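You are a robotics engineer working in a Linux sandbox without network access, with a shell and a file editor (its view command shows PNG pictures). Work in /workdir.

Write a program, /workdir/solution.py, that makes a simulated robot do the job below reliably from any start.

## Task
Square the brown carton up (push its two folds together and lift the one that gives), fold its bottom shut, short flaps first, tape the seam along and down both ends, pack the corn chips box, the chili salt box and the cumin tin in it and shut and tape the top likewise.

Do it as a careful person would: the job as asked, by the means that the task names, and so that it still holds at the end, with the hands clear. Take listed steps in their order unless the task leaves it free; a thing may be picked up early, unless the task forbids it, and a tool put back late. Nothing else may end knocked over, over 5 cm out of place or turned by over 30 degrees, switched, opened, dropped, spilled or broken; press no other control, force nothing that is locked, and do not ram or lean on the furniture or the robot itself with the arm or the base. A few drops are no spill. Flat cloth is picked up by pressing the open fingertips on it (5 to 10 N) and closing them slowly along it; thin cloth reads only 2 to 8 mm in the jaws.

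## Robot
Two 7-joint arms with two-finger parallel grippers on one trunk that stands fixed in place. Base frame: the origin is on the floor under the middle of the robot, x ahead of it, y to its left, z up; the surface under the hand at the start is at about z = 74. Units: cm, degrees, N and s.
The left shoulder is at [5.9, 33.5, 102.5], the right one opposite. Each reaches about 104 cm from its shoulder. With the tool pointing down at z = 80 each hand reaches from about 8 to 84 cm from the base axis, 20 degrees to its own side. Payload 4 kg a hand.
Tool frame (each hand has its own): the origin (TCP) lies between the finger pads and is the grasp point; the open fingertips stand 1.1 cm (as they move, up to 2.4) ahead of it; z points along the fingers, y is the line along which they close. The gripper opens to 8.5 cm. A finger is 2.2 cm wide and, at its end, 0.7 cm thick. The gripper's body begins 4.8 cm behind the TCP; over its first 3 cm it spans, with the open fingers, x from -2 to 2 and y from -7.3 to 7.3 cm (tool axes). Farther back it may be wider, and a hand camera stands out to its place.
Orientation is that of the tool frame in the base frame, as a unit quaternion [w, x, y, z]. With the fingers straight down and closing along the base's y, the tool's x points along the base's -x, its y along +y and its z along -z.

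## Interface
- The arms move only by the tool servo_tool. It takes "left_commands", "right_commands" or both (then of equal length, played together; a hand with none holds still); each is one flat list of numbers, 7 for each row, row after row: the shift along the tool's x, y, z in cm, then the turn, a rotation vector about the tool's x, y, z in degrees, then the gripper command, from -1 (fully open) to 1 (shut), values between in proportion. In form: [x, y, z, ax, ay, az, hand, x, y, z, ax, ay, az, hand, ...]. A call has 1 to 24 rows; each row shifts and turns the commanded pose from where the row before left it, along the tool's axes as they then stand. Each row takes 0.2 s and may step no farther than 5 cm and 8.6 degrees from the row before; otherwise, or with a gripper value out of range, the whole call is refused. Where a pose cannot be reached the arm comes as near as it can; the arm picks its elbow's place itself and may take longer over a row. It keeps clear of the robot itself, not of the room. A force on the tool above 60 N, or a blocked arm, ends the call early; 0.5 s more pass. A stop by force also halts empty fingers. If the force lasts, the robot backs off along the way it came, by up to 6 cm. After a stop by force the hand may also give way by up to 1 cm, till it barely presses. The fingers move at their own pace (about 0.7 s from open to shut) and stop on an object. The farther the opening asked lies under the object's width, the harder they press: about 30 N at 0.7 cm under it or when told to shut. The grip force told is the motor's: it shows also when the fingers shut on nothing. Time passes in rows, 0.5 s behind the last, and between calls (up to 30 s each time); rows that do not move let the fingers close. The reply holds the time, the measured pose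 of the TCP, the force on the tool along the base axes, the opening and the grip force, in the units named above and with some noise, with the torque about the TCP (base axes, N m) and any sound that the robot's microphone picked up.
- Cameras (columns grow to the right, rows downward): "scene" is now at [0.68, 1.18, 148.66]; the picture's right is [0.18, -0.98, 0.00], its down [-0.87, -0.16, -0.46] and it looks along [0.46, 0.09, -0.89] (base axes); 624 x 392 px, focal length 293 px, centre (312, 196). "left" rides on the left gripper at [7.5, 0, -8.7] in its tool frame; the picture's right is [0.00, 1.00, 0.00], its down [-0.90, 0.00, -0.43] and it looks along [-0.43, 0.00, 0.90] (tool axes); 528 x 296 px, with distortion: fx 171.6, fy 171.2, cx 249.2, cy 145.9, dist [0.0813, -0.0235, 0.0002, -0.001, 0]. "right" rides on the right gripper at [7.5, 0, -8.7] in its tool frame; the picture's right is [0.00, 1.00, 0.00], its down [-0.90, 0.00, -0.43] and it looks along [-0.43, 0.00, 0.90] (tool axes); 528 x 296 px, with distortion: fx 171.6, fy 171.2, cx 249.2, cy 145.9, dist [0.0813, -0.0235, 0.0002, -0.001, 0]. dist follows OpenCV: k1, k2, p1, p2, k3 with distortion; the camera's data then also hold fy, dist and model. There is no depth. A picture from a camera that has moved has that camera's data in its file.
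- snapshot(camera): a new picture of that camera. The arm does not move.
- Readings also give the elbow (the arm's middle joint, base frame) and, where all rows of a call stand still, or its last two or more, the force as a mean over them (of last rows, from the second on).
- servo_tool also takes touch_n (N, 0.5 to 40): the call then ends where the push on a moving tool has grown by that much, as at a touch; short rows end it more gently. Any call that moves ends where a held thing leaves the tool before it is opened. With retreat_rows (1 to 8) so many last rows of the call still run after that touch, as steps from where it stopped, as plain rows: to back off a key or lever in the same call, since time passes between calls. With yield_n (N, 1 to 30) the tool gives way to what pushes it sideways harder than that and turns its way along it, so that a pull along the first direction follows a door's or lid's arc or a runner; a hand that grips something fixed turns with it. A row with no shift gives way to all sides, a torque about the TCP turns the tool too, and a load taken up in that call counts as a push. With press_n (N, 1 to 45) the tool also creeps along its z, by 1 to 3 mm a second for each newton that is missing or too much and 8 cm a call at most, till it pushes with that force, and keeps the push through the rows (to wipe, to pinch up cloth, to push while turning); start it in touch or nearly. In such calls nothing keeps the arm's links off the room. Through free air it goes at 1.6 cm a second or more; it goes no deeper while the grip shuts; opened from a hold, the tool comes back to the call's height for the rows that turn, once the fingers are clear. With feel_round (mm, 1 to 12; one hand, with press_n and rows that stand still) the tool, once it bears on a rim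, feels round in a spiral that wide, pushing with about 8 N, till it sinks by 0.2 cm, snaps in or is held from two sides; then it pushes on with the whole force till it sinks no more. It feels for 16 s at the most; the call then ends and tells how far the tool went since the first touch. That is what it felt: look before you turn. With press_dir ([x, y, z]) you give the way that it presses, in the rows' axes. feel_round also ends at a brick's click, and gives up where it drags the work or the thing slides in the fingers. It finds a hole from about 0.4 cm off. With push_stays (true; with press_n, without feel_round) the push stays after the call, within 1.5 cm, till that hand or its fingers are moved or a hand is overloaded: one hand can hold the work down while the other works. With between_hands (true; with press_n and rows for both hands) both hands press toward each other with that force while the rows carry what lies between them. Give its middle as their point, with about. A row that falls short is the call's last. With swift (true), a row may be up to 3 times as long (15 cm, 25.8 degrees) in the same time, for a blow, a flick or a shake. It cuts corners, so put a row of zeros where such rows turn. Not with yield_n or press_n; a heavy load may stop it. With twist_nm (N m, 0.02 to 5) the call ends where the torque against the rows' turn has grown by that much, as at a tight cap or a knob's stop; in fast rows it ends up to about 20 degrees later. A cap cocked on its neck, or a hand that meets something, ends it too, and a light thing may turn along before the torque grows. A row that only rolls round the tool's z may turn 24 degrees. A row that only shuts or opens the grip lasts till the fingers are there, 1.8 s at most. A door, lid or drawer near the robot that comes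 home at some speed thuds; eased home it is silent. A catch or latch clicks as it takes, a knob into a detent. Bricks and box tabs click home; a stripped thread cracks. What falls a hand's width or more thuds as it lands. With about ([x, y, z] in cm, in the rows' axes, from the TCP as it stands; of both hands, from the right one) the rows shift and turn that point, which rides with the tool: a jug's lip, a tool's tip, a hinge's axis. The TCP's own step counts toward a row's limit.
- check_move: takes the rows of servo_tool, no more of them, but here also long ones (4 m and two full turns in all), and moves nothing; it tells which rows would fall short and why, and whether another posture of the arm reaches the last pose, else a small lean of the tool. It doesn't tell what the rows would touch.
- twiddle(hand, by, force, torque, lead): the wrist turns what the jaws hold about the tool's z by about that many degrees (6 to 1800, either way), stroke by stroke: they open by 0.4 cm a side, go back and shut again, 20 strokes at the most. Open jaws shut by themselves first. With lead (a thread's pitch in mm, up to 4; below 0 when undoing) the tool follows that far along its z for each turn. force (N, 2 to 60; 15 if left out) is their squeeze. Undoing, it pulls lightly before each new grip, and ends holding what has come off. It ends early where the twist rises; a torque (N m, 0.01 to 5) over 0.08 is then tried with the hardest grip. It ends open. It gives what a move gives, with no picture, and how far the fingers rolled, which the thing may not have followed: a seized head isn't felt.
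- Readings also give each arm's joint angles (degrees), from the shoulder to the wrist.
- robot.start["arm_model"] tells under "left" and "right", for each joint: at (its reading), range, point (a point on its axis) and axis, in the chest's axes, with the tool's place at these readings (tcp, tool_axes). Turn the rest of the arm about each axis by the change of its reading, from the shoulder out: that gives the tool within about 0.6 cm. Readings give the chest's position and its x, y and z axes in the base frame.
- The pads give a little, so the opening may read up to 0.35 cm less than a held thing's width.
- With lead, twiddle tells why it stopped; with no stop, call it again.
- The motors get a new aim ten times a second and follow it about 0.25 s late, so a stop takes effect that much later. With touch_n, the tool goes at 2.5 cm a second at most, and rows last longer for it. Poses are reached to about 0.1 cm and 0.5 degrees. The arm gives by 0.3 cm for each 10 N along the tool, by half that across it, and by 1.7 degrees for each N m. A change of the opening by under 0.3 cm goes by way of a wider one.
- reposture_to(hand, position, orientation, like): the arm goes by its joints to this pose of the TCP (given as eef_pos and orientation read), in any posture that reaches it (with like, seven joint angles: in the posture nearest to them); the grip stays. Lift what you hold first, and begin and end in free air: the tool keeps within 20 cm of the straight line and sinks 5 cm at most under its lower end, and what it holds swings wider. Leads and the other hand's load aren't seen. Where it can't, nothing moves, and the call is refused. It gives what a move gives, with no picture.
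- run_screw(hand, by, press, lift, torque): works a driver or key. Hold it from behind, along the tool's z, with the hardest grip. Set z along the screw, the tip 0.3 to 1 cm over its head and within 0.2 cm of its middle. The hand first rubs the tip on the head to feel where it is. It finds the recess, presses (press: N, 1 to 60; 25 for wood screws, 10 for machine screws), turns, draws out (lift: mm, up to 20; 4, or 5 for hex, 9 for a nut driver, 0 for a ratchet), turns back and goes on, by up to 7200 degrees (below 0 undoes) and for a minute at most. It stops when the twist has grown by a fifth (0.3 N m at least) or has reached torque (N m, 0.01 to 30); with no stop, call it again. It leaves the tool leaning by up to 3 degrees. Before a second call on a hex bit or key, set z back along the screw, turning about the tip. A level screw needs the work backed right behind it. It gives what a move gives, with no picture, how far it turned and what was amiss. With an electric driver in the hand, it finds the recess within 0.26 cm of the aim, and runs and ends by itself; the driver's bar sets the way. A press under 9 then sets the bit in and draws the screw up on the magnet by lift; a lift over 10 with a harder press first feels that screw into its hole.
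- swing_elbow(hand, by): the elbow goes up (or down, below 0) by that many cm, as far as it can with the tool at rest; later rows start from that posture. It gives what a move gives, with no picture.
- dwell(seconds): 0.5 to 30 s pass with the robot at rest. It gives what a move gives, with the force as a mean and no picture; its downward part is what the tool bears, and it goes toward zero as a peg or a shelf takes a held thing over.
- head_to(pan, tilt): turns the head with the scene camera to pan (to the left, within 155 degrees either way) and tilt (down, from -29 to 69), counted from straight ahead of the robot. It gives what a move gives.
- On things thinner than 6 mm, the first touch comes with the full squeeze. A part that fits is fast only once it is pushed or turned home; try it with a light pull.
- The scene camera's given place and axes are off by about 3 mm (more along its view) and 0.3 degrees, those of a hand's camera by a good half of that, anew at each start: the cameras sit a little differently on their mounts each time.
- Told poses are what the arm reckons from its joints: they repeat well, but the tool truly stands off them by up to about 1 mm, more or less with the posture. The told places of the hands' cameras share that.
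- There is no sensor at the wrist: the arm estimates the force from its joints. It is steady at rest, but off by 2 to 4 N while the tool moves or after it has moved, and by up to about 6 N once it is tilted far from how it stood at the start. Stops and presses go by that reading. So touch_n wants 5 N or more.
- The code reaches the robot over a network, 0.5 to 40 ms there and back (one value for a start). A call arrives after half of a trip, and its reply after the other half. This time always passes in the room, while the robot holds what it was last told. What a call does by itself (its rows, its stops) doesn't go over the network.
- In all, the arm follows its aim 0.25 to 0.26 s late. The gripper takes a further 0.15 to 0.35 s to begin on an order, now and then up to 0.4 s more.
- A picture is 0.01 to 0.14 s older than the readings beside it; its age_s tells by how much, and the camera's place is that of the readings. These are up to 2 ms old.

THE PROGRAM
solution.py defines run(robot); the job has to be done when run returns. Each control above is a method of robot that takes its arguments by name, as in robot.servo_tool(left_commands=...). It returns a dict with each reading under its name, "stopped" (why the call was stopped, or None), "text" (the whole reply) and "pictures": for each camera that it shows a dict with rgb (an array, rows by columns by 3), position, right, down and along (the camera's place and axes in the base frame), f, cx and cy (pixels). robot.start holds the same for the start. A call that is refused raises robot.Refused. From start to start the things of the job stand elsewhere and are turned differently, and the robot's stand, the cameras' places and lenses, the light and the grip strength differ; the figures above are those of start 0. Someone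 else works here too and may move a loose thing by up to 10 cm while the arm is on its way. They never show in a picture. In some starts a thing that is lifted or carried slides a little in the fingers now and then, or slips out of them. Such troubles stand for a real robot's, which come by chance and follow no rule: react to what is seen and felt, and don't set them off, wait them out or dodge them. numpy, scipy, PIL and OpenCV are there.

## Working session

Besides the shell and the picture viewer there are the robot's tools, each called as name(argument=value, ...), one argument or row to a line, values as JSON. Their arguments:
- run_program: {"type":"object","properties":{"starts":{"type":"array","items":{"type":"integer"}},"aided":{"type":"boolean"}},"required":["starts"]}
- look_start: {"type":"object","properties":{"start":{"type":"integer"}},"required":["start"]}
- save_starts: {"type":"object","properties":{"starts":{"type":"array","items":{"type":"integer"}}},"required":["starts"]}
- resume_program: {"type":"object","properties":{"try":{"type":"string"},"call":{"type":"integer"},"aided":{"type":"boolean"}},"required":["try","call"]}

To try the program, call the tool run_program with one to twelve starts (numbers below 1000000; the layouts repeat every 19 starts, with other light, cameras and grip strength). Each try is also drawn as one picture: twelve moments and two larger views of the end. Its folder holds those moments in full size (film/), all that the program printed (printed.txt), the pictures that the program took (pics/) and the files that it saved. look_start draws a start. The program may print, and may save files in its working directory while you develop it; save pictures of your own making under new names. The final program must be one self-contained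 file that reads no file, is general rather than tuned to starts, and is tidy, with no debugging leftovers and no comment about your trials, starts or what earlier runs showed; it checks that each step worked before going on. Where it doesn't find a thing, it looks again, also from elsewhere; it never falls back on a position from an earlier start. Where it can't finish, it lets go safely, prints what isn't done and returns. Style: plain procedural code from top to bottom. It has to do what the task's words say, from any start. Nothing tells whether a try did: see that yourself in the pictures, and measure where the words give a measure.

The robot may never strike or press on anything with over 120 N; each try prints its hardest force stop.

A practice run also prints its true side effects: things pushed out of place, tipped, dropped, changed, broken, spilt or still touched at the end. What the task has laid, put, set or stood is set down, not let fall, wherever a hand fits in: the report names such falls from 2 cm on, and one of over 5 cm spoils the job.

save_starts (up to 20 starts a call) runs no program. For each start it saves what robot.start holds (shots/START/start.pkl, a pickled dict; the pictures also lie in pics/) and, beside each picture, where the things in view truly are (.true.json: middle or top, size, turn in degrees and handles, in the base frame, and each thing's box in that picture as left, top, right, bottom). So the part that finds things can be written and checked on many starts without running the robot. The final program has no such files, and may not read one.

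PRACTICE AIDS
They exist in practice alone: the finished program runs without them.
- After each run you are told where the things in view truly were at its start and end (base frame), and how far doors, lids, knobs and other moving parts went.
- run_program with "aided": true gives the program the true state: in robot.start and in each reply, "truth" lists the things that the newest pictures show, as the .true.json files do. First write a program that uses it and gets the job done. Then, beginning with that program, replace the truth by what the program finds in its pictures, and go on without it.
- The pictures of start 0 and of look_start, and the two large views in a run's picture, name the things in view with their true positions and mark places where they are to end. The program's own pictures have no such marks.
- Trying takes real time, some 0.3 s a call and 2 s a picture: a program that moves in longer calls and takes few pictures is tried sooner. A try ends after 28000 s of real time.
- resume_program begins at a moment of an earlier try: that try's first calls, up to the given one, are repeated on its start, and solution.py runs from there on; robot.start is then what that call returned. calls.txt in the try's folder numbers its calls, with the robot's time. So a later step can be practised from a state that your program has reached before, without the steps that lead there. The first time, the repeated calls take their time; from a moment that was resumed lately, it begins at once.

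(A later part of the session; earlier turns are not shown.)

run_program(
  starts=[139,141,142,146,147,149,150,152,153,156],
  aided=false,
)

```text
start 139: the program ran to its end; ended at 1526 s after 808 calls; force stops 0; side effects: none; picture: runs/091_start139/film.png
truly, at the start (base frame, cm): brown carton middle [40.3, -16.0, 74.2], turned -72.0 degrees; corn chips box middle [29.6, 9.3, 76.0], turned -116.0 degrees; brown carton inside top [36.1, -17.4, 81.8], turned -72.0 degrees; chili salt box middle [40.4, 11.7, 75.8], turned -113.0 degrees; cumin tin middle [52.6, 12.9, 75.9], turned -19.0 degrees; brown carton back wall middle [45.1, -30.2, 75.1], turned to 178.0 degrees (shut 90.0, open 0.0); brown carton back top flap middle [53.5, -27.4, 75.1], turned to 0.0 degrees (shut 90.0, open 0.0); brown carton back bottom flap middle [36.6, -33.0, 75.1], turned to 0.0 degrees (shut 90.0, open 0.0); brown carton front top flap middle [48.7, -13.2, 74.2], turned to 0.0 degrees (shut 90.0, open 0.0); brown carton left top flap middle [47.3, -10.0, 74.8], turned to 0.0 degrees (shut 90.0, open 0.0); brown carton left wall middle [39.2, -12.7, 74.8], turned to 2.0 degrees (shut 90.0, open 0.0); brown carton front bottom flap middle [31.9, -18.8, 74.2], turned to 0.0 degrees (shut 90.0, open 0.0); carton leaflet middle [70.8, -11.0, 87.3], turned -92.0 degrees; brown carton left bottom flap middle [31.2, -15.4, 74.8], turned to 0.0 degrees (shut 90.0, open 0.0); red tape gun middle [54.0, -49.4, 76.9], turned 12.0 degrees
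truly, at the end (base frame, cm): brown carton middle [46.1, -20.1, 79.2], turned -129.0 degrees; red tape gun middle [54.3, -49.6, 76.9], turned 13.0 degrees; brown carton right top flap middle [35.6, -20.9, 83.8], turned to 92.3 degrees (shut 90.0, open 0.0); brown carton right wall middle [33.2, -23.9, 79.2], turned to 90.7 degrees (shut 90.0, open 0.0); brown carton front top flap middle [43.2, -17.7, 84.3], turned to 90.4 degrees (shut 90.0, open 0.0); brown carton back top flap middle [37.3, -12.7, 84.3], turned to 90.5 degrees (shut 90.0, open 0.0)
truly, parts that move: brown carton back wall turns from 90 (shut) to 0 (open) degrees: 178 at the start, 47.1 to 178 on the way, 89.3 at the end; brown carton back top flap turns from 90 (shut) to 0 (open) degrees: 0 at the start, -97.4 to 90.5 on the way, 90.5 at the end; brown carton back bottom flap turns from 90 (shut) to 0 (open) degrees: 0 at the start, 0 to 90.4 on the way, 90 at the end; brown carton front top flap turns from 90 (shut) to 0 (open) degrees: 0 at the start, -98.3 to 90.4 on the way, 90.4 at the end; brown carton left top flap turns from 90 (shut) to 0 (open) degrees: 0 at the start, 0 to 151.7 on the way, 93.1 at the end; brown carton left wall turns from 90 (shut) to 0 (open) degrees: 2 at the start, 2 to 132.9 on the way, 90.7 at the end; brown carton front bottom flap turns from 90 (shut) to 0 (open) degrees: 0 at the start, 0 to 90.5 on the way, 90 at the end; brown carton left bottom flap turns from 90 (shut) to 0 (open) degrees: 0 at the start, 0 to 151.4 on the way, 89.7 at the end
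The carton is packed and taped shut.

start 141: the program ran to its end; ended at 1463 s after 785 calls; force stops 0; side effects: none; picture: runs/091_start141/film.png
truly, at the start (base frame, cm): brown carton middle [42.1, -14.5, 74.2], turned -97.0 degrees; corn chips box middle [37.6, 10.8, 76.0], turned -92.0 degrees; brown carton inside top [37.7, -14.0, 81.8], turned -97.0 degrees; chili salt box middle [60.5, 5.3, 75.8], turned 12.0 degrees; cumin tin middle [48.0, 2.6, 75.9], turned 152.0 degrees; brown carton back top flap middle [49.1, -30.5, 75.1], turned to 0.0 degrees (shut 90.0, open 0.0); brown carton back wall middle [40.3, -29.4, 75.1], turned to 178.0 degrees (shut 90.0, open 0.0); brown carton front top flap middle [50.9, -15.6, 74.2], turned to 0.0 degrees (shut 90.0, open 0.0); brown carton left top flap middle [51.0, -12.1, 74.8], turned to 0.0 degrees (shut 90.0, open 0.0); brown carton back bottom flap middle [31.5, -28.4, 75.1], turned to 0.0 degrees (shut 90.0, open 0.0); brown carton left wall middle [42.5, -11.1, 74.8], turned to 2.0 degrees (shut 90.0, open 0.0); brown carton front bottom flap middle [33.3, -13.5, 74.2], turned to 0.0 degrees (shut 90.0, open 0.0); brown carton left bottom flap middle [34.1, -10.0, 74.8], turned to 0.0 degrees (shut 90.0, open 0.0); red tape gun middle [58.7, -51.3, 76.9], turned 3.0 degrees; carton leaflet middle [83.8, -14.6, 87.3], turned -95.0 degrees
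truly, at the end (base frame, cm): brown carton middle [46.0, -20.0, 79.2], turned -130.0 degrees; brown carton right top flap middle [35.3, -20.8, 83.7], turned to 92.7 degrees (shut 90.0, open 0.0); brown carton right wall middle [32.9, -23.7, 79.2], turned to 89.7 degrees (shut 90.0, open 0.0); red tape gun middle [58.8, -51.2, 76.9], turned 1.0 degrees; brown carton front top flap middle [43.0, -17.6, 84.3], turned to 90.5 degrees (shut 90.0, open 0.0); brown carton back top flap middle [37.1, -12.7, 84.3], turned to 90.5 degrees (shut 90.0, open 0.0)
truly, parts that move: brown carton back top flap turns from 90 (shut) to 0 (open) degrees: 0 at the start, -98.3 to 90.5 on the way, 90.5 at the end; brown carton back wall turns from 90 (shut) to 0 (open) degrees: 178 at the start, 47.2 to 178 on the way, 90.3 at the end; brown carton front top flap turns from 90 (shut) to 0 (open) degrees: 0 at the start, -98.1 to 90.5 on the way, 90.5 at the end; brown carton left top flap turns from 90 (shut) to 0 (open) degrees: 0 at the start, 0 to 151.5 on the way, 92.3 at the end; brown carton back bottom flap turns from 90 (shut) to 0 (open) degrees: 0 at the start, 0 to 90.5 on the way, 90 at the end; brown carton left wall turns from 90 (shut) to 0 (open) degrees: 2 at the start, 2 to 132.8 on the way, 89.7 at the end; brown carton front bottom flap turns from 90 (shut) to 0 (open) degrees: 0 at the start, 0 to 90.5 on the way, 90 at the end; brown carton left bottom flap turns from 90 (shut) to 0 (open) degrees: 0 at the start, 0 to 150.2 on the way, 89.7 at the end
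The carton is packed and taped shut.

start 142: the program ran to its end; ended at 1634 s after 869 calls; force stops 0; side effects: none; picture: runs/091_start142/film.png
truly, at the start (base frame, cm): brown carton middle [51.8, -14.3, 74.2], turned -88.0 degrees; corn chips box middle [32.9, -2.1, 76.0], turned -3.0 degrees; brown carton inside top [47.4, -14.4, 81.8], turned -88.0 degrees; chili salt box middle [38.0, 6.2, 75.8], turned -1.0 degrees; cumin tin middle [52.2, 7.2, 75.9], turned -15.0 degrees; brown carton back wall middle [52.5, -29.2, 75.1], turned to 178.0 degrees (shut 90.0, open 0.0); brown carton back bottom flap middle [43.6, -29.6, 75.1], turned to 0.0 degrees (shut 90.0, open 0.0); brown carton front bottom flap middle [43.0, -14.6, 74.2], turned to 0.0 degrees (shut 90.0, open 0.0); brown carton back top flap middle [61.3, -28.9, 75.1], turned to 0.0 degrees (shut 90.0, open 0.0); brown carton left wall middle [51.7, -10.8, 74.8], turned to 2.0 degrees (shut 90.0, open 0.0); brown carton left bottom flap middle [43.2, -11.1, 74.8], turned to 0.0 degrees (shut 90.0, open 0.0); brown carton front top flap middle [60.7, -13.9, 74.2], turned to 0.0 degrees (shut 90.0, open 0.0); brown carton left top flap middle [60.2, -10.4, 74.8], turned to 0.0 degrees (shut 90.0, open 0.0); red tape gun middle [51.9, -46.2, 76.9], turned -13.0 degrees; carton leaflet middle [85.0, -13.6, 87.3], turned -81.0 degrees
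truly, at the end (base frame, cm): brown carton middle [47.9, -20.0, 79.2], turned -130.0 degrees; red tape gun middle [51.9, -46.5, 76.9], turned -13.0 degrees; brown carton right top flap middle [37.1, -20.7, 83.7], turned to 92.8 degrees (shut 90.0, open 0.0); brown carton right wall middle [34.7, -23.6, 79.2], turned to 88.9 degrees (shut 90.0, open 0.0); brown carton front top flap middle [45.0, -17.5, 84.3], turned to 90.4 degrees (shut 90.0, open 0.0); brown carton back top flap middle [38.9, -12.7, 84.3], turned to 90.4 degrees (shut 90.0, open 0.0)
truly, parts that move: brown carton back wall turns from 90 (shut) to 0 (open) degrees: 178 at the start, 47 to 178 on the way, 91.1 at the end; brown carton back bottom flap turns from 90 (shut) to 0 (open) degrees: 0 at the start, 0 to 90.5 on the way, 90 at the end; brown carton front bottom flap turns from 90 (shut) to 0 (open) degrees: 0 at the start, 0 to 90.5 on the way, 90 at the end; brown carton back top flap turns from 90 (shut) to 0 (open) degrees: 0 at the start, -98.4 to 90.5 on the way, 90.4 at the end; brown carton left wall turns from 90 (shut) to 0 (open) degrees: 2 at the start, 2 to 133 on the way, 88.9 at the end; brown carton left bottom flap turns from 90 (shut) to 0 (open) degrees: 0 at the start, 0 to 155.6 on the way, 91.3 at the end; brown carton front top flap turns from 90 (shut) to 0 (open) degrees: 0 at the start, -97.1 to 90.4 on the way, 90.4 at the end; brown carton left top flap turns from 90 (shut) to 0 (open) degrees: 0 at the start, 0 to 151.3 on the way, 91.9 at the end
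The carton is packed and taped shut.

start 146: the program ran to its end; ended at 1470 s after 789 calls; force stops 0; side effects: none; picture: runs/091_start146/film.png
truly, at the start (base frame, cm): brown carton middle [37.4, -9.0, 74.2], turned -93.0 degrees; corn chips box middle [29.9, 11.8, 76.0], turned 116.0 degrees; brown carton inside top [32.9, -8.7, 81.8], turned -93.0 degrees; chili salt box middle [45.6, 7.8, 75.8], turned -19.0 degrees; cumin tin middle [59.4, 8.4, 75.9], turned 48.0 degrees; brown carton back top flap middle [45.4, -24.4, 75.1], turned to 0.0 degrees (shut 90.0, open 0.0); brown carton front top flap middle [46.2, -9.5, 74.2], turned to 0.0 degrees (shut 90.0, open 0.0); brown carton back wall middle [36.5, -23.9, 75.1], turned to 178.0 degrees (shut 90.0, open 0.0); brown carton left top flap middle [46.0, -5.9, 74.8], turned to 0.0 degrees (shut 90.0, open 0.0); brown carton left wall middle [37.6, -5.4, 74.8], turned to 2.0 degrees (shut 90.0, open 0.0); brown carton back bottom flap middle [27.6, -23.4, 75.1], turned to 0.0 degrees (shut 90.0, open 0.0); brown carton front bottom flap middle [28.5, -8.4, 74.2], turned to 0.0 degrees (shut 90.0, open 0.0); carton leaflet middle [80.1, -8.5, 87.3], turned -83.0 degrees; brown carton left bottom flap middle [29.1, -4.9, 74.8], turned to 0.0 degrees (shut 90.0, open 0.0); red tape gun middle [54.5, -51.3, 76.9], turned -3.0 degrees
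truly, at the end (base frame, cm): brown carton middle [45.9, -20.3, 79.2], turned -128.0 degrees; red tape gun middle [54.6, -51.3, 76.9], turned -4.0 degrees; brown carton right top flap middle [35.4, -21.3, 83.8], turned to 91.4 degrees (shut 90.0, open 0.0); brown carton right wall middle [33.0, -24.2, 79.2], turned to 91.0 degrees (shut 90.0, open 0.0); brown carton front top flap middle [42.9, -18.0, 84.3], turned to 90.4 degrees (shut 90.0, open 0.0); brown carton back top flap middle [37.0, -12.9, 84.3], turned to 90.4 degrees (shut 90.0, open 0.0)
truly, parts that move: brown carton back top flap turns from 90 (shut) to 0 (open) degrees: 0 at the start, -97.6 to 90.4 on the way, 90.4 at the end; brown carton front top flap turns from 90 (shut) to 0 (open) degrees: 0 at the start, -96.8 to 90.4 on the way, 90.4 at the end; brown carton back wall turns from 90 (shut) to 0 (open) degrees: 178 at the start, 46.2 to 178 on the way, 89 at the end; brown carton left top flap turns from 90 (shut) to 0 (open) degrees: 0 at the start, 0 to 151.8 on the way, 92 at the end; brown carton left wall turns from 90 (shut) to 0 (open) degrees: 2 at the start, 2 to 133.8 on the way, 91 at the end; brown carton back bottom flap turns from 90 (shut) to 0 (open) degrees: 0 at the start, 0 to 90.4 on the way, 90 at the end; brown carton front bottom flap turns from 90 (shut) to 0 (open) degrees: 0 at the start, 0 to 90.5 on the way, 90 at the end; brown carton left bottom flap turns from 90 (shut) to 0 (open) degrees: 0 at the start, 0 to 151.8 on the way, 89.7 at the end
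The carton is packed and taped shut.

start 147: the program ran to its end; ended at 1723 s after 921 calls; force stops 0; side effects: none; picture: runs/091_start147/film.png
truly, at the start (base frame, cm): brown carton middle [44.6, -12.6, 74.2], turned -60.0 degrees; corn chips box middle [33.5, 9.3, 76.0], turned 77.0 degrees; brown carton inside top [40.7, -14.9, 81.8], turned -60.0 degrees; chili salt box middle [48.9, 12.9, 75.8], turned 115.0 degrees; cumin tin middle [60.5, 12.5, 75.9], turned 141.0 degrees; brown carton back wall middle [52.1, -25.6, 75.1], turned to 178.0 degrees (shut 90.0, open 0.0); brown carton back bottom flap middle [44.4, -30.1, 75.1], turned to 0.0 degrees (shut 90.0, open 0.0); brown carton back top flap middle [59.8, -21.1, 75.1], turned to 0.0 degrees (shut 90.0, open 0.0); red tape gun middle [46.0, -53.5, 76.9], turned 18.0 degrees; brown carton front bottom flap middle [36.9, -17.1, 74.2], turned to 0.0 degrees (shut 90.0, open 0.0); brown carton front top flap middle [52.3, -8.2, 74.2], turned to 0.0 degrees (shut 90.0, open 0.0); brown carton left wall middle [42.8, -9.6, 74.8], turned to 2.0 degrees (shut 90.0, open 0.0); brown carton left bottom flap middle [35.5, -13.9, 74.8], turned to 0.0 degrees (shut 90.0, open 0.0); brown carton left top flap middle [50.2, -5.3, 74.8], turned to 0.0 degrees (shut 90.0, open 0.0); carton leaflet middle [84.9, -4.1, 87.3], turned -106.0 degrees
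truly, at the end (base frame, cm): brown carton middle [45.7, -20.3, 79.2], turned -130.0 degrees; red tape gun middle [46.1, -53.5, 76.9], turned 16.0 degrees; brown carton right top flap middle [35.2, -21.1, 83.8], turned to 92.0 degrees (shut 90.0, open 0.0); brown carton right wall middle [32.7, -24.0, 79.2], turned to 90.2 degrees (shut 90.0, open 0.0); brown carton front top flap middle [42.8, -17.9, 84.3], turned to 90.4 degrees (shut 90.0, open 0.0); brown carton back top flap middle [36.9, -12.9, 84.3], turned to 90.4 degrees (shut 90.0, open 0.0)
truly, parts that move: brown carton back wall turns from 90 (shut) to 0 (open) degrees: 178 at the start, 47.4 to 178 on the way, 89.8 at the end; brown carton back bottom flap turns from 90 (shut) to 0 (open) degrees: 0 at the start, 0 to 90.5 on the way, 90 at the end; brown carton back top flap turns from 90 (shut) to 0 (open) degrees: 0 at the start, -98.6 to 90.5 on the way, 90.4 at the end; brown carton front bottom flap turns from 90 (shut) to 0 (open) degrees: 0 at the start, 0 to 90.5 on the way, 90 at the end; brown carton front top flap turns from 90 (shut) to 0 (open) degrees: 0 at the start, -96.6 to 90.4 on the way, 90.4 at the end; brown carton left wall turns from 90 (shut) to 0 (open) degrees: 2 at the start, 2 to 132.6 on the way, 90.2 at the end; brown carton left bottom flap turns from 90 (shut) to 0 (open) degrees: 0 at the start, 0 to 151 on the way, 89.7 at the end; brown carton left top flap turns from 90 (shut) to 0 (open) degrees: 0 at the start, 0 to 151.6 on the way, 92.2 at the end
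pack the chili salt box: stopped in row 22 (left hand): the force on the tool changed by as much as was asked; the commanded pose now lies on the row's line, as far along as the tool got
pack the cumin tin: stopped in row 7 (left hand): the force on the tool changed by as much as was asked; the commanded pose now lies on the row's line, as far along as the tool got
The carton is packed and taped shut.

start 149: the program ran to its end; ended at 1546 s after 827 calls; force stops 0; side effects: none; picture: runs/091_start149/film.png
truly, at the start (base frame, cm): brown carton middle [40.0, -12.5, 74.2], turned -90.0 degrees; corn chips box middle [31.4, 16.6, 76.0], turned 164.0 degrees; brown carton inside top [35.5, -12.5, 81.8], turned -90.0 degrees; chili salt box middle [39.3, 4.4, 75.8], turned 108.0 degrees; cumin tin middle [52.2, 2.1, 75.9], turned -85.0 degrees; brown carton back wall middle [40.0, -27.5, 75.1], turned to 178.0 degrees (shut 90.0, open 0.0); brown carton back top flap middle [48.9, -27.5, 75.1], turned to 0.0 degrees (shut 90.0, open 0.0); brown carton left wall middle [40.0, -9.0, 74.8], turned to 2.0 degrees (shut 90.0, open 0.0); brown carton front top flap middle [48.9, -12.5, 74.2], turned to 0.0 degrees (shut 90.0, open 0.0); brown carton back bottom flap middle [31.1, -27.5, 75.1], turned to 0.0 degrees (shut 90.0, open 0.0); brown carton left top flap middle [48.5, -9.0, 74.8], turned to 0.0 degrees (shut 90.0, open 0.0); brown carton front bottom flap middle [31.1, -12.5, 74.2], turned to 0.0 degrees (shut 90.0, open 0.0); brown carton left bottom flap middle [31.5, -9.0, 74.8], turned to 0.0 degrees (shut 90.0, open 0.0); carton leaflet middle [74.9, -17.0, 87.3], turned -90.0 degrees; red tape gun middle [47.4, -48.1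, 76.9], turned 10.0 degrees
truly, at the end (base frame, cm): brown carton middle [45.8, -20.0, 79.2], turned -127.0 degrees; red tape gun middle [47.7, -48.1, 76.9], turned 15.0 degrees; brown carton right top flap middle [35.5, -21.0, 83.8], turned to 91.6 degrees (shut 90.0, open 0.0); brown carton right wall middle [33.0, -24.0, 79.2], turned to 91.9 degrees (shut 90.0, open 0.0); brown carton front top flap middle [42.8, -17.7, 84.3], turned to 90.4 degrees (shut 90.0, open 0.0); brown carton back top flap middle [36.9, -12.6, 84.3], turned to 90.4 degrees (shut 90.0, open 0.0)
truly, parts that move: brown carton back wall turns from 90 (shut) to 0 (open) degrees: 178 at the start, 46.4 to 178 on the way, 88.1 at the end; brown carton back top flap turns from 90 (shut) to 0 (open) degrees: 0 at the start, -98.8 to 90.4 on the way, 90.4 at the end; brown carton left wall turns from 90 (shut) to 0 (open) degrees: 2 at the start, 2 to 133.6 on the way, 91.9 at the end; brown carton front top flap turns from 90 (shut) to 0 (open) degrees: 0 at the start, -97.2 to 90.4 on the way, 90.4 at the end; brown carton back bottom flap turns from 90 (shut) to 0 (open) degrees: 0 at the start, 0 to 90.4 on the way, 90 at the end; brown carton left top flap turns from 90 (shut) to 0 (open) degrees: 0 at the start, 0 to 151.8 on the way, 92.1 at the end; brown carton front bottom flap turns from 90 (shut) to 0 (open) degrees: 0 at the start, 0 to 90.3 on the way, 90 at the end; brown carton left bottom flap turns from 90 (shut) to 0 (open) degrees: 0 at the start, 0 to 154.2 on the way, 90.3 at the end
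The carton is packed and taped shut.

start 150: the program ran to its end; ended at 1451 s after 768 calls; force stops 0; side effects: none; picture: runs/091_start150/film.png
truly, at the start (base frame, cm): brown carton middle [35.5, -10.8, 74.2], turned -85.0 degrees; corn chips box middle [32.0, 12.5, 76.0], turned -97.0 degrees; brown carton inside top [31.1, -11.2, 81.8], turned -85.0 degrees; chili salt box middle [44.0, 12.9, 75.8], turned -136.0 degrees; cumin tin middle [53.3, 7.6, 75.9], turned 12.0 degrees; brown carton back top flap middle [45.6, -25.0, 75.1], turned to 0.0 degrees (shut 90.0, open 0.0); brown carton left top flap middle [43.7, -6.6, 74.8], turned to 0.0 degrees (shut 90.0, open 0.0); brown carton back wall middle [36.7, -25.7, 75.1], turned to 178.0 degrees (shut 90.0, open 0.0); brown carton front top flap middle [44.4, -10.1, 74.2], turned to 0.0 degrees (shut 90.0, open 0.0); brown carton left wall middle [35.3, -7.3, 74.8], turned to 2.0 degrees (shut 90.0, open 0.0); carton leaflet middle [77.5, -18.3, 87.3], turned -83.0 degrees; brown carton back bottom flap middle [27.9, -26.5, 75.1], turned to 0.0 degrees (shut 90.0, open 0.0); brown carton front bottom flap middle [26.7, -11.5, 74.2], turned to 0.0 degrees (shut 90.0, open 0.0); brown carton left bottom flap middle [26.8, -8.0, 74.8], turned to 0.0 degrees (shut 90.0, open 0.0); red tape gun middle [56.9, -50.1, 76.9], turned -4.0 degrees
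truly, at the end (base frame, cm): brown carton middle [45.8, -20.2, 79.2], turned -131.0 degrees; brown carton right top flap middle [35.1, -20.8, 83.8], turned to 92.2 degrees (shut 90.0, open 0.0); red tape gun middle [57.1, -50.3, 76.9], turned -5.0 degrees; brown carton right wall middle [32.6, -23.7, 79.2], turned to 89.2 degrees (shut 90.0, open 0.0); brown carton front top flap middle [42.9, -17.7, 84.3], turned to 90.3 degrees (shut 90.0, open 0.0); brown carton back top flap middle [37.0, -12.8, 84.3], turned to 90.4 degrees (shut 90.0, open 0.0)
truly, parts that move: brown carton back top flap turns from 90 (shut) to 0 (open) degrees: 0 at the start, -98.6 to 90.5 on the way, 90.4 at the end; brown carton left top flap turns from 90 (shut) to 0 (open) degrees: 0 at the start, 0 to 151.4 on the way, 91.7 at the end; brown carton back wall turns from 90 (shut) to 0 (open) degrees: 178 at the start, 46.8 to 178 on the way, 90.8 at the end; brown carton front top flap turns from 90 (shut) to 0 (open) degrees: 0 at the start, -97.4 to 90.4 on the way, 90.3 at the end; brown carton left wall turns from 90 (shut) to 0 (open) degrees: 2 at the start, 2 to 133.2 on the way, 89.2 at the end; brown carton back bottom flap turns from 90 (shut) to 0 (open) degrees: 0 at the start, 0 to 90.5 on the way, 90 at the end; brown carton front bottom flap turns from 90 (shut) to 0 (open) degrees: 0 at the start, 0 to 90.6 on the way, 90 at the end; brown carton left bottom flap turns from 90 (shut) to 0 (open) degrees: 0 at the start, 0 to 156.1 on the way, 91.7 at the end
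The carton is packed and taped shut.

start 152: the program ran to its end; ended at 1459 s after 765 calls; force stops 0; side effects: none; picture: runs/091_start152/film.png
truly, at the start (base frame, cm): brown carton middle [39.3, -9.0, 74.2], turned -102.0 degrees; corn chips box middle [27.6, 12.2, 76.0], turned -76.0 degrees; brown carton inside top [35.0, -8.1, 81.8], turned -102.0 degrees; chili salt box middle [40.7, 17.2, 75.8], turned 5.0 degrees; cumin tin middle [50.2, 10.6, 75.9], turned -141.0 degrees; brown carton back top flap middle [44.9, -25.5, 75.1], turned to 0.0 degrees (shut 90.0, open 0.0); brown carton back wall middle [36.2, -23.7, 75.1], turned to 178.0 degrees (shut 90.0, open 0.0); brown carton front top flap middle [48.0, -10.9, 74.2], turned to 0.0 degrees (shut 90.0, open 0.0); brown carton left top flap middle [48.4, -7.4, 74.8], turned to 0.0 degrees (shut 90.0, open 0.0); brown carton left wall middle [40.1, -5.6, 74.8], turned to 2.0 degrees (shut 90.0, open 0.0); brown carton back bottom flap middle [27.5, -21.8, 75.1], turned to 0.0 degrees (shut 90.0, open 0.0); carton leaflet middle [75.8, -6.7, 87.3], turned -99.0 degrees; red tape gun middle [47.4, -52.3, 76.9], turned 25.0 degrees; brown carton front bottom flap middle [30.7, -7.2, 74.2], turned to 0.0 degrees (shut 90.0, open 0.0); brown carton left bottom flap middle [31.8, -3.8, 74.8], turned to 0.0 degrees (shut 90.0, open 0.0)
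truly, at the end (base frame, cm): brown carton middle [46.0, -19.6, 79.2], turned -129.0 degrees; red tape gun middle [47.5, -51.9, 76.9], turned 25.0 degrees; brown carton right top flap middle [35.4, -20.5, 83.7], turned to 92.6 degrees (shut 90.0, open 0.0); brown carton right wall middle [33.0, -23.5, 79.2], turned to 90.3 degrees (shut 90.0, open 0.0); brown carton front top flap middle [43.0, -17.2, 84.3], turned to 90.5 degrees (shut 90.0, open 0.0); brown carton back top flap middle [37.0, -12.3, 84.3], turned to 90.5 degrees (shut 90.0, open 0.0)
truly, parts that move: brown carton back top flap turns from 90 (shut) to 0 (open) degrees: 0 at the start, -97 to 90.5 on the way, 90.5 at the end; brown carton back wall turns from 90 (shut) to 0 (open) degrees: 178 at the start, 47.5 to 178 on the way, 89.7 at the end; brown carton front top flap turns from 90 (shut) to 0 (open) degrees: 0 at the start, -98.3 to 90.5 on the way, 90.5 at the end; brown carton left top flap turns from 90 (shut) to 0 (open) degrees: 0 at the start, 0 to 152 on the way, 93 at the end; brown carton left wall turns from 90 (shut) to 0 (open) degrees: 2 at the start, 2 to 132.5 on the way, 90.3 at the end; brown carton back bottom flap turns from 90 (shut) to 0 (open) degrees: 0 at the start, 0 to 90.6 on the way, 90 at the end; brown carton front bottom flap turns from 90 (shut) to 0 (open) degrees: 0 at the start, 0 to 90.7 on the way, 90 at the end; brown carton left bottom flap turns from 90 (shut) to 0 (open) degrees: 0 at the start, 0 to 147.6 on the way, 89.7 at the end
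The carton is packed and taped shut.

start 153: the program ran to its end; ended at 1629 s after 857 calls; force stops 0; side effects: none; picture: runs/091_start153/film.png
truly, at the start (base frame, cm): brown carton middle [44.2, -17.1, 74.2], turned -86.0 degrees; corn chips box middle [45.7, 9.2, 76.0], turned 28.0 degrees; brown carton inside top [39.8, -17.4, 81.8], turned -86.0 degrees; chili salt box middle [61.3, 1.7, 75.8], turned -126.0 degrees; cumin tin middle [48.7, -0.8, 75.9], turned 165.0 degrees; brown carton back top flap middle [54.1, -31.5, 75.1], turned to 0.0 degrees (shut 90.0, open 0.0); brown carton back wall middle [45.2, -32.0, 75.1], turned to 178.0 degrees (shut 90.0, open 0.0); brown carton back bottom flap middle [36.3, -32.6, 75.1], turned to 0.0 degrees (shut 90.0, open 0.0); brown carton front top flap middle [53.1, -16.5, 74.2], turned to 0.0 degrees (shut 90.0, open 0.0); red tape gun middle [54.8, -52.2, 76.9], turned 25.0 degrees; brown carton left top flap middle [52.5, -13.0, 74.8], turned to 0.0 degrees (shut 90.0, open 0.0); brown carton left wall middle [44.0, -13.6, 74.8], turned to 2.0 degrees (shut 90.0, open 0.0); brown carton front bottom flap middle [35.4, -17.6, 74.2], turned to 0.0 degrees (shut 90.0, open 0.0); brown carton left bottom flap middle [35.5, -14.1, 74.8], turned to 0.0 degrees (shut 90.0, open 0.0)
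truly, at the end (base frame, cm): brown carton middle [46.2, -19.0, 79.2], turned -126.0 degrees; red tape gun middle [55.1, -51.9, 76.9], turned 25.0 degrees; brown carton right top flap middle [35.9, -20.2, 83.8], turned to 92.3 degrees (shut 90.0, open 0.0); brown carton right wall middle [33.5, -23.2, 79.2], turned to 91.9 degrees (shut 90.0, open 0.0); brown carton front top flap middle [43.1, -16.7, 84.3], turned to 90.4 degrees (shut 90.0, open 0.0); brown carton back top flap middle [37.2, -11.7, 84.3], turned to 90.4 degrees (shut 90.0, open 0.0)
truly, parts that move: brown carton back top flap turns from 90 (shut) to 0 (open) degrees: 0 at the start, -98.1 to 90.4 on the way, 90.4 at the end; brown carton back wall turns from 90 (shut) to 0 (open) degrees: 178 at the start, 46.7 to 178 on the way, 88.1 at the end; brown carton back bottom flap turns from 90 (shut) to 0 (open) degrees: 0 at the start, 0 to 90.4 on the way, 90 at the end; brown carton front top flap turns from 90 (shut) to 0 (open) degrees: 0 at the start, -97.2 to 90.4 on the way, 90.4 at the end; brown carton left top flap turns from 90 (shut) to 0 (open) degrees: 0 at the start, 0 to 151.8 on the way, 91.9 at the end; brown carton left wall turns from 90 (shut) to 0 (open) degrees: 2 at the start, 2 to 133.3 on the way, 91.9 at the end; brown carton front bottom flap turns from 90 (shut) to 0 (open) degrees: 0 at the start, 0 to 90.5 on the way, 90 at the end; brown carton left bottom flap turns from 90 (shut) to 0 (open) degrees: 0 at the start, 0 to 151.5 on the way, 89.7 at the end
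pack the corn chips box: the corn chips box has slipped from the left hand
The carton is packed and taped shut.

start 156: the program ran to its end; ended at 1542 s after 821 calls; force stops 0; side effects: none; picture: runs/091_start156/film.png
truly, at the start (base frame, cm): brown carton middle [33.2, -10.5, 74.2], turned -85.0 degrees; corn chips box middle [33.1, 6.6, 76.0], turned -171.0 degrees; brown carton inside top [28.8, -10.9, 81.8], turned -85.0 degrees; chili salt box middle [45.7, 6.1, 75.8], turned 17.0 degrees; cumin tin middle [57.7, 13.3, 75.9], turned 159.0 degrees; brown carton back top flap middle [43.3, -24.7, 75.1], turned to 0.0 degrees (shut 90.0, open 0.0); brown carton back wall middle [34.5, -25.4, 75.1], turned to 178.0 degrees (shut 90.0, open 0.0); red tape gun middle [53.7, -49.3, 76.9], turned 10.0 degrees; brown carton front top flap middle [42.1, -9.8, 74.2], turned to 0.0 degrees (shut 90.0, open 0.0); brown carton back bottom flap middle [25.6, -26.2, 75.1], turned to 0.0 degrees (shut 90.0, open 0.0); brown carton left top flap middle [41.4, -6.3, 74.8], turned to 0.0 degrees (shut 90.0, open 0.0); brown carton left wall middle [32.9, -7.0, 74.8], turned to 2.0 degrees (shut 90.0, open 0.0); brown carton front bottom flap middle [24.4, -11.2, 74.2], turned to 0.0 degrees (shut 90.0, open 0.0); brown carton left bottom flap middle [24.5, -7.7, 74.8], turned to 0.0 degrees (shut 90.0, open 0.0); carton leaflet middle [78.3, -11.5, 87.3], turned -75.0 degrees
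truly, at the end (base frame, cm): brown carton middle [46.0, -20.0, 79.2], turned -130.0 degrees; red tape gun middle [53.7, -49.4, 76.9], turned 9.0 degrees; brown carton right top flap middle [35.4, -20.8, 83.7], turned to 93.3 degrees (shut 90.0, open 0.0); brown carton right wall middle [33.0, -23.7, 79.2], turned to 89.9 degrees (shut 90.0, open 0.0); brown carton front top flap middle [43.1, -17.6, 84.3], turned to 90.5 degrees (shut 90.0, open 0.0); brown carton back top flap middle [37.2, -12.6, 84.3], turned to 90.5 degrees (shut 90.0, open 0.0)
truly, parts that move: brown carton back top flap turns from 90 (shut) to 0 (open) degrees: 0 at the start, -98 to 90.5 on the way, 90.5 at the end; brown carton back wall turns from 90 (shut) to 0 (open) degrees: 178 at the start, 46.7 to 178 on the way, 90.1 at the end; brown carton front top flap turns from 90 (shut) to 0 (open) degrees: 0 at the start, -97.7 to 90.5 on the way, 90.5 at the end; brown carton back bottom flap turns from 90 (shut) to 0 (open) degrees: 0 at the start, 0 to 90.5 on the way, 90 at the end; brown carton left top flap turns from 90 (shut) to 0 (open) degrees: 0 at the start, 0 to 151.3 on the way, 93.2 at the end; brown carton left wall turns from 90 (shut) to 0 (open) degrees: 2 at the start, 2 to 133.3 on the way, 89.9 at the end; brown carton front bottom flap turns from 90 (shut) to 0 (open) degrees: 0 at the start, 0 to 90.5 on the way, 90 at the end; brown carton left bottom flap turns from 90 (shut) to 0 (open) degrees: 0 at the start, 0 to 151.3 on the way, 89.7 at the end
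The carton is packed and taped shut.
```

```bash
cd /workdir && cmp solution.py sol_091.py.txt && echo same && ls runs | grep ^091 && cat dev/ends.py && python3 dev/ends.py 091_start139 091_start141 091_start142 091_start146 091_start147
```

```text
same
091_start139
091_start141
091_start142
091_start146
091_start147
091_start149
091_start150
091_start152
091_start153
091_start156
import sys,glob,cv2,numpy as np
rows=[]
for r in sys.argv[1:]:
    d=glob.glob(f'runs/{r}')[0]; f=sorted(glob.glob(d+'/film/*.png'))
    ims=[cv2.imread(x) for x in (f[4],f[5],f[7],f[8],f[-1])]
    h,w=ims[0].shape[:2]
    rows.append(np.hstack([cv2.resize(i[int(.2*h):int(.85*h),int(.25*w):int(.8*w)],(380,280),interpolation=cv2.INTER_AREA) for i in ims]))
cv2.imwrite('view/a.png',np.vstack(rows))
```

View /workdir/view/a.png

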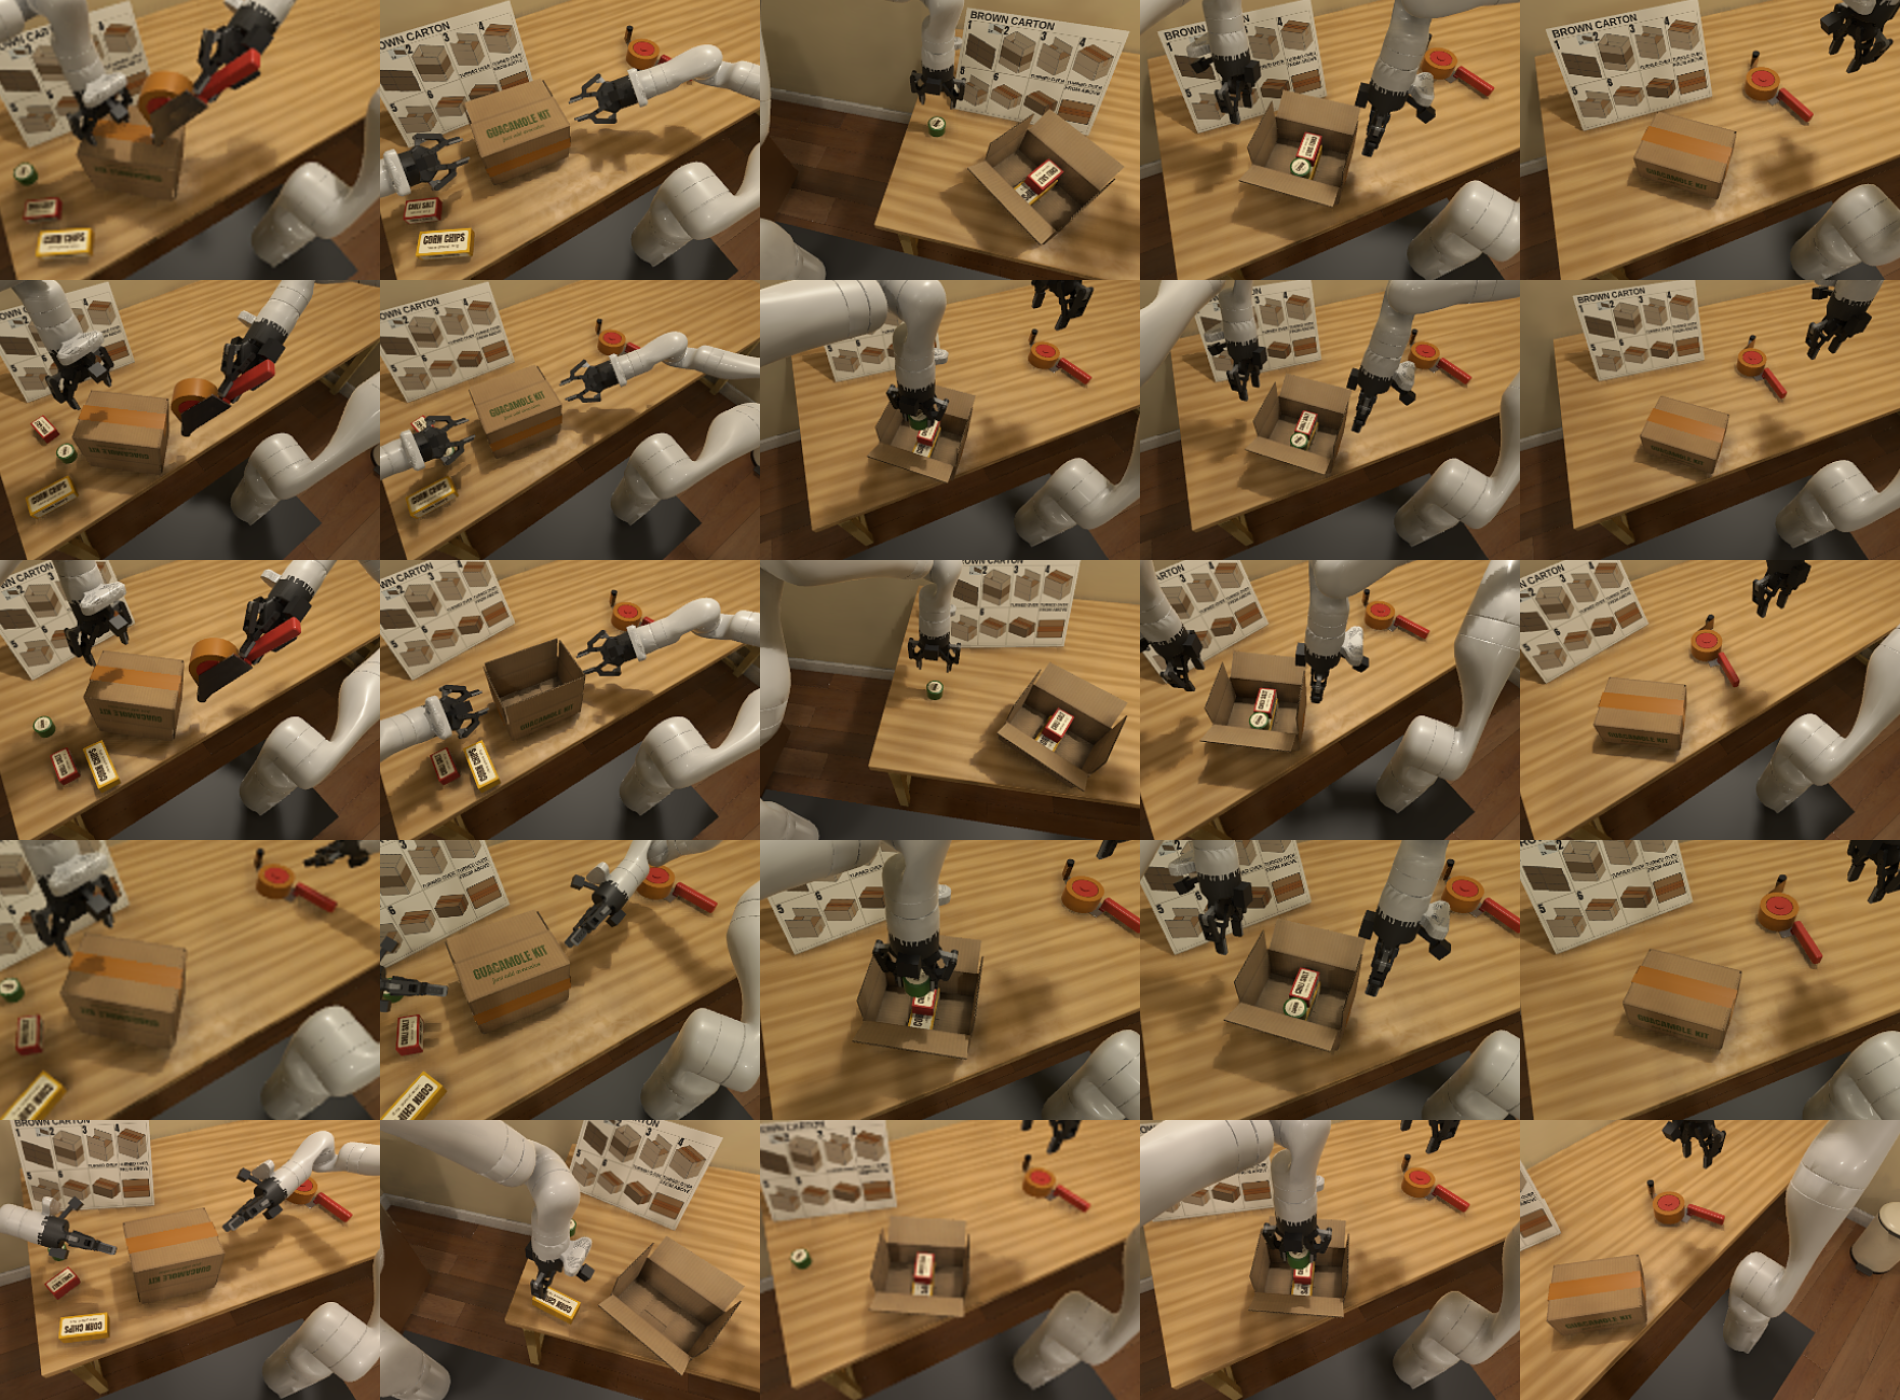

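```bash
cd /workdir && ls runs/091_start147 runs/091_start147/film && cat runs/091_start147/printed.txt && echo ---- && cat runs/091_start153/printed.txt
```

```text
runs/091_start147:
calls.txt
film
film.png
pics
printed.txt
solution.py

runs/091_start147/film:
00_0s.png
01_123s.png
02_252s.png
03_545s.png
04_754s.png
05_937s.png
06_1060s.png
07_1184s.png
08_1223s.png
09_1350s.png
10_1525s.png
11_1723s.png
pack the chili salt box: stopped in row 22 (left hand): the force on the tool changed by as much as was asked; the commanded pose now lies on the row's line, as far along as the tool got
pack the cumin tin: stopped in row 7 (left hand): the force on the tool changed by as much as was asked; the commanded pose now lies on the row's line, as far along as the tool got
The carton is packed and taped shut.
----
pack the corn chips box: the corn chips box has slipped from the left hand
The carton is packed and taped shut.
```

```bash
cd /workdir && python3 dev/ends.py 091_start149 091_start150 091_start152 091_start153 091_start156 && cp view/a.png view/b.png && grep -n -i "stop" runs/091_start147/calls.txt | head -40; wc -l runs/091_start147/calls.txt; ls runs/091_start147/pics | wc -l
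```

```text
891 runs/091_start147/calls.txt
294
```

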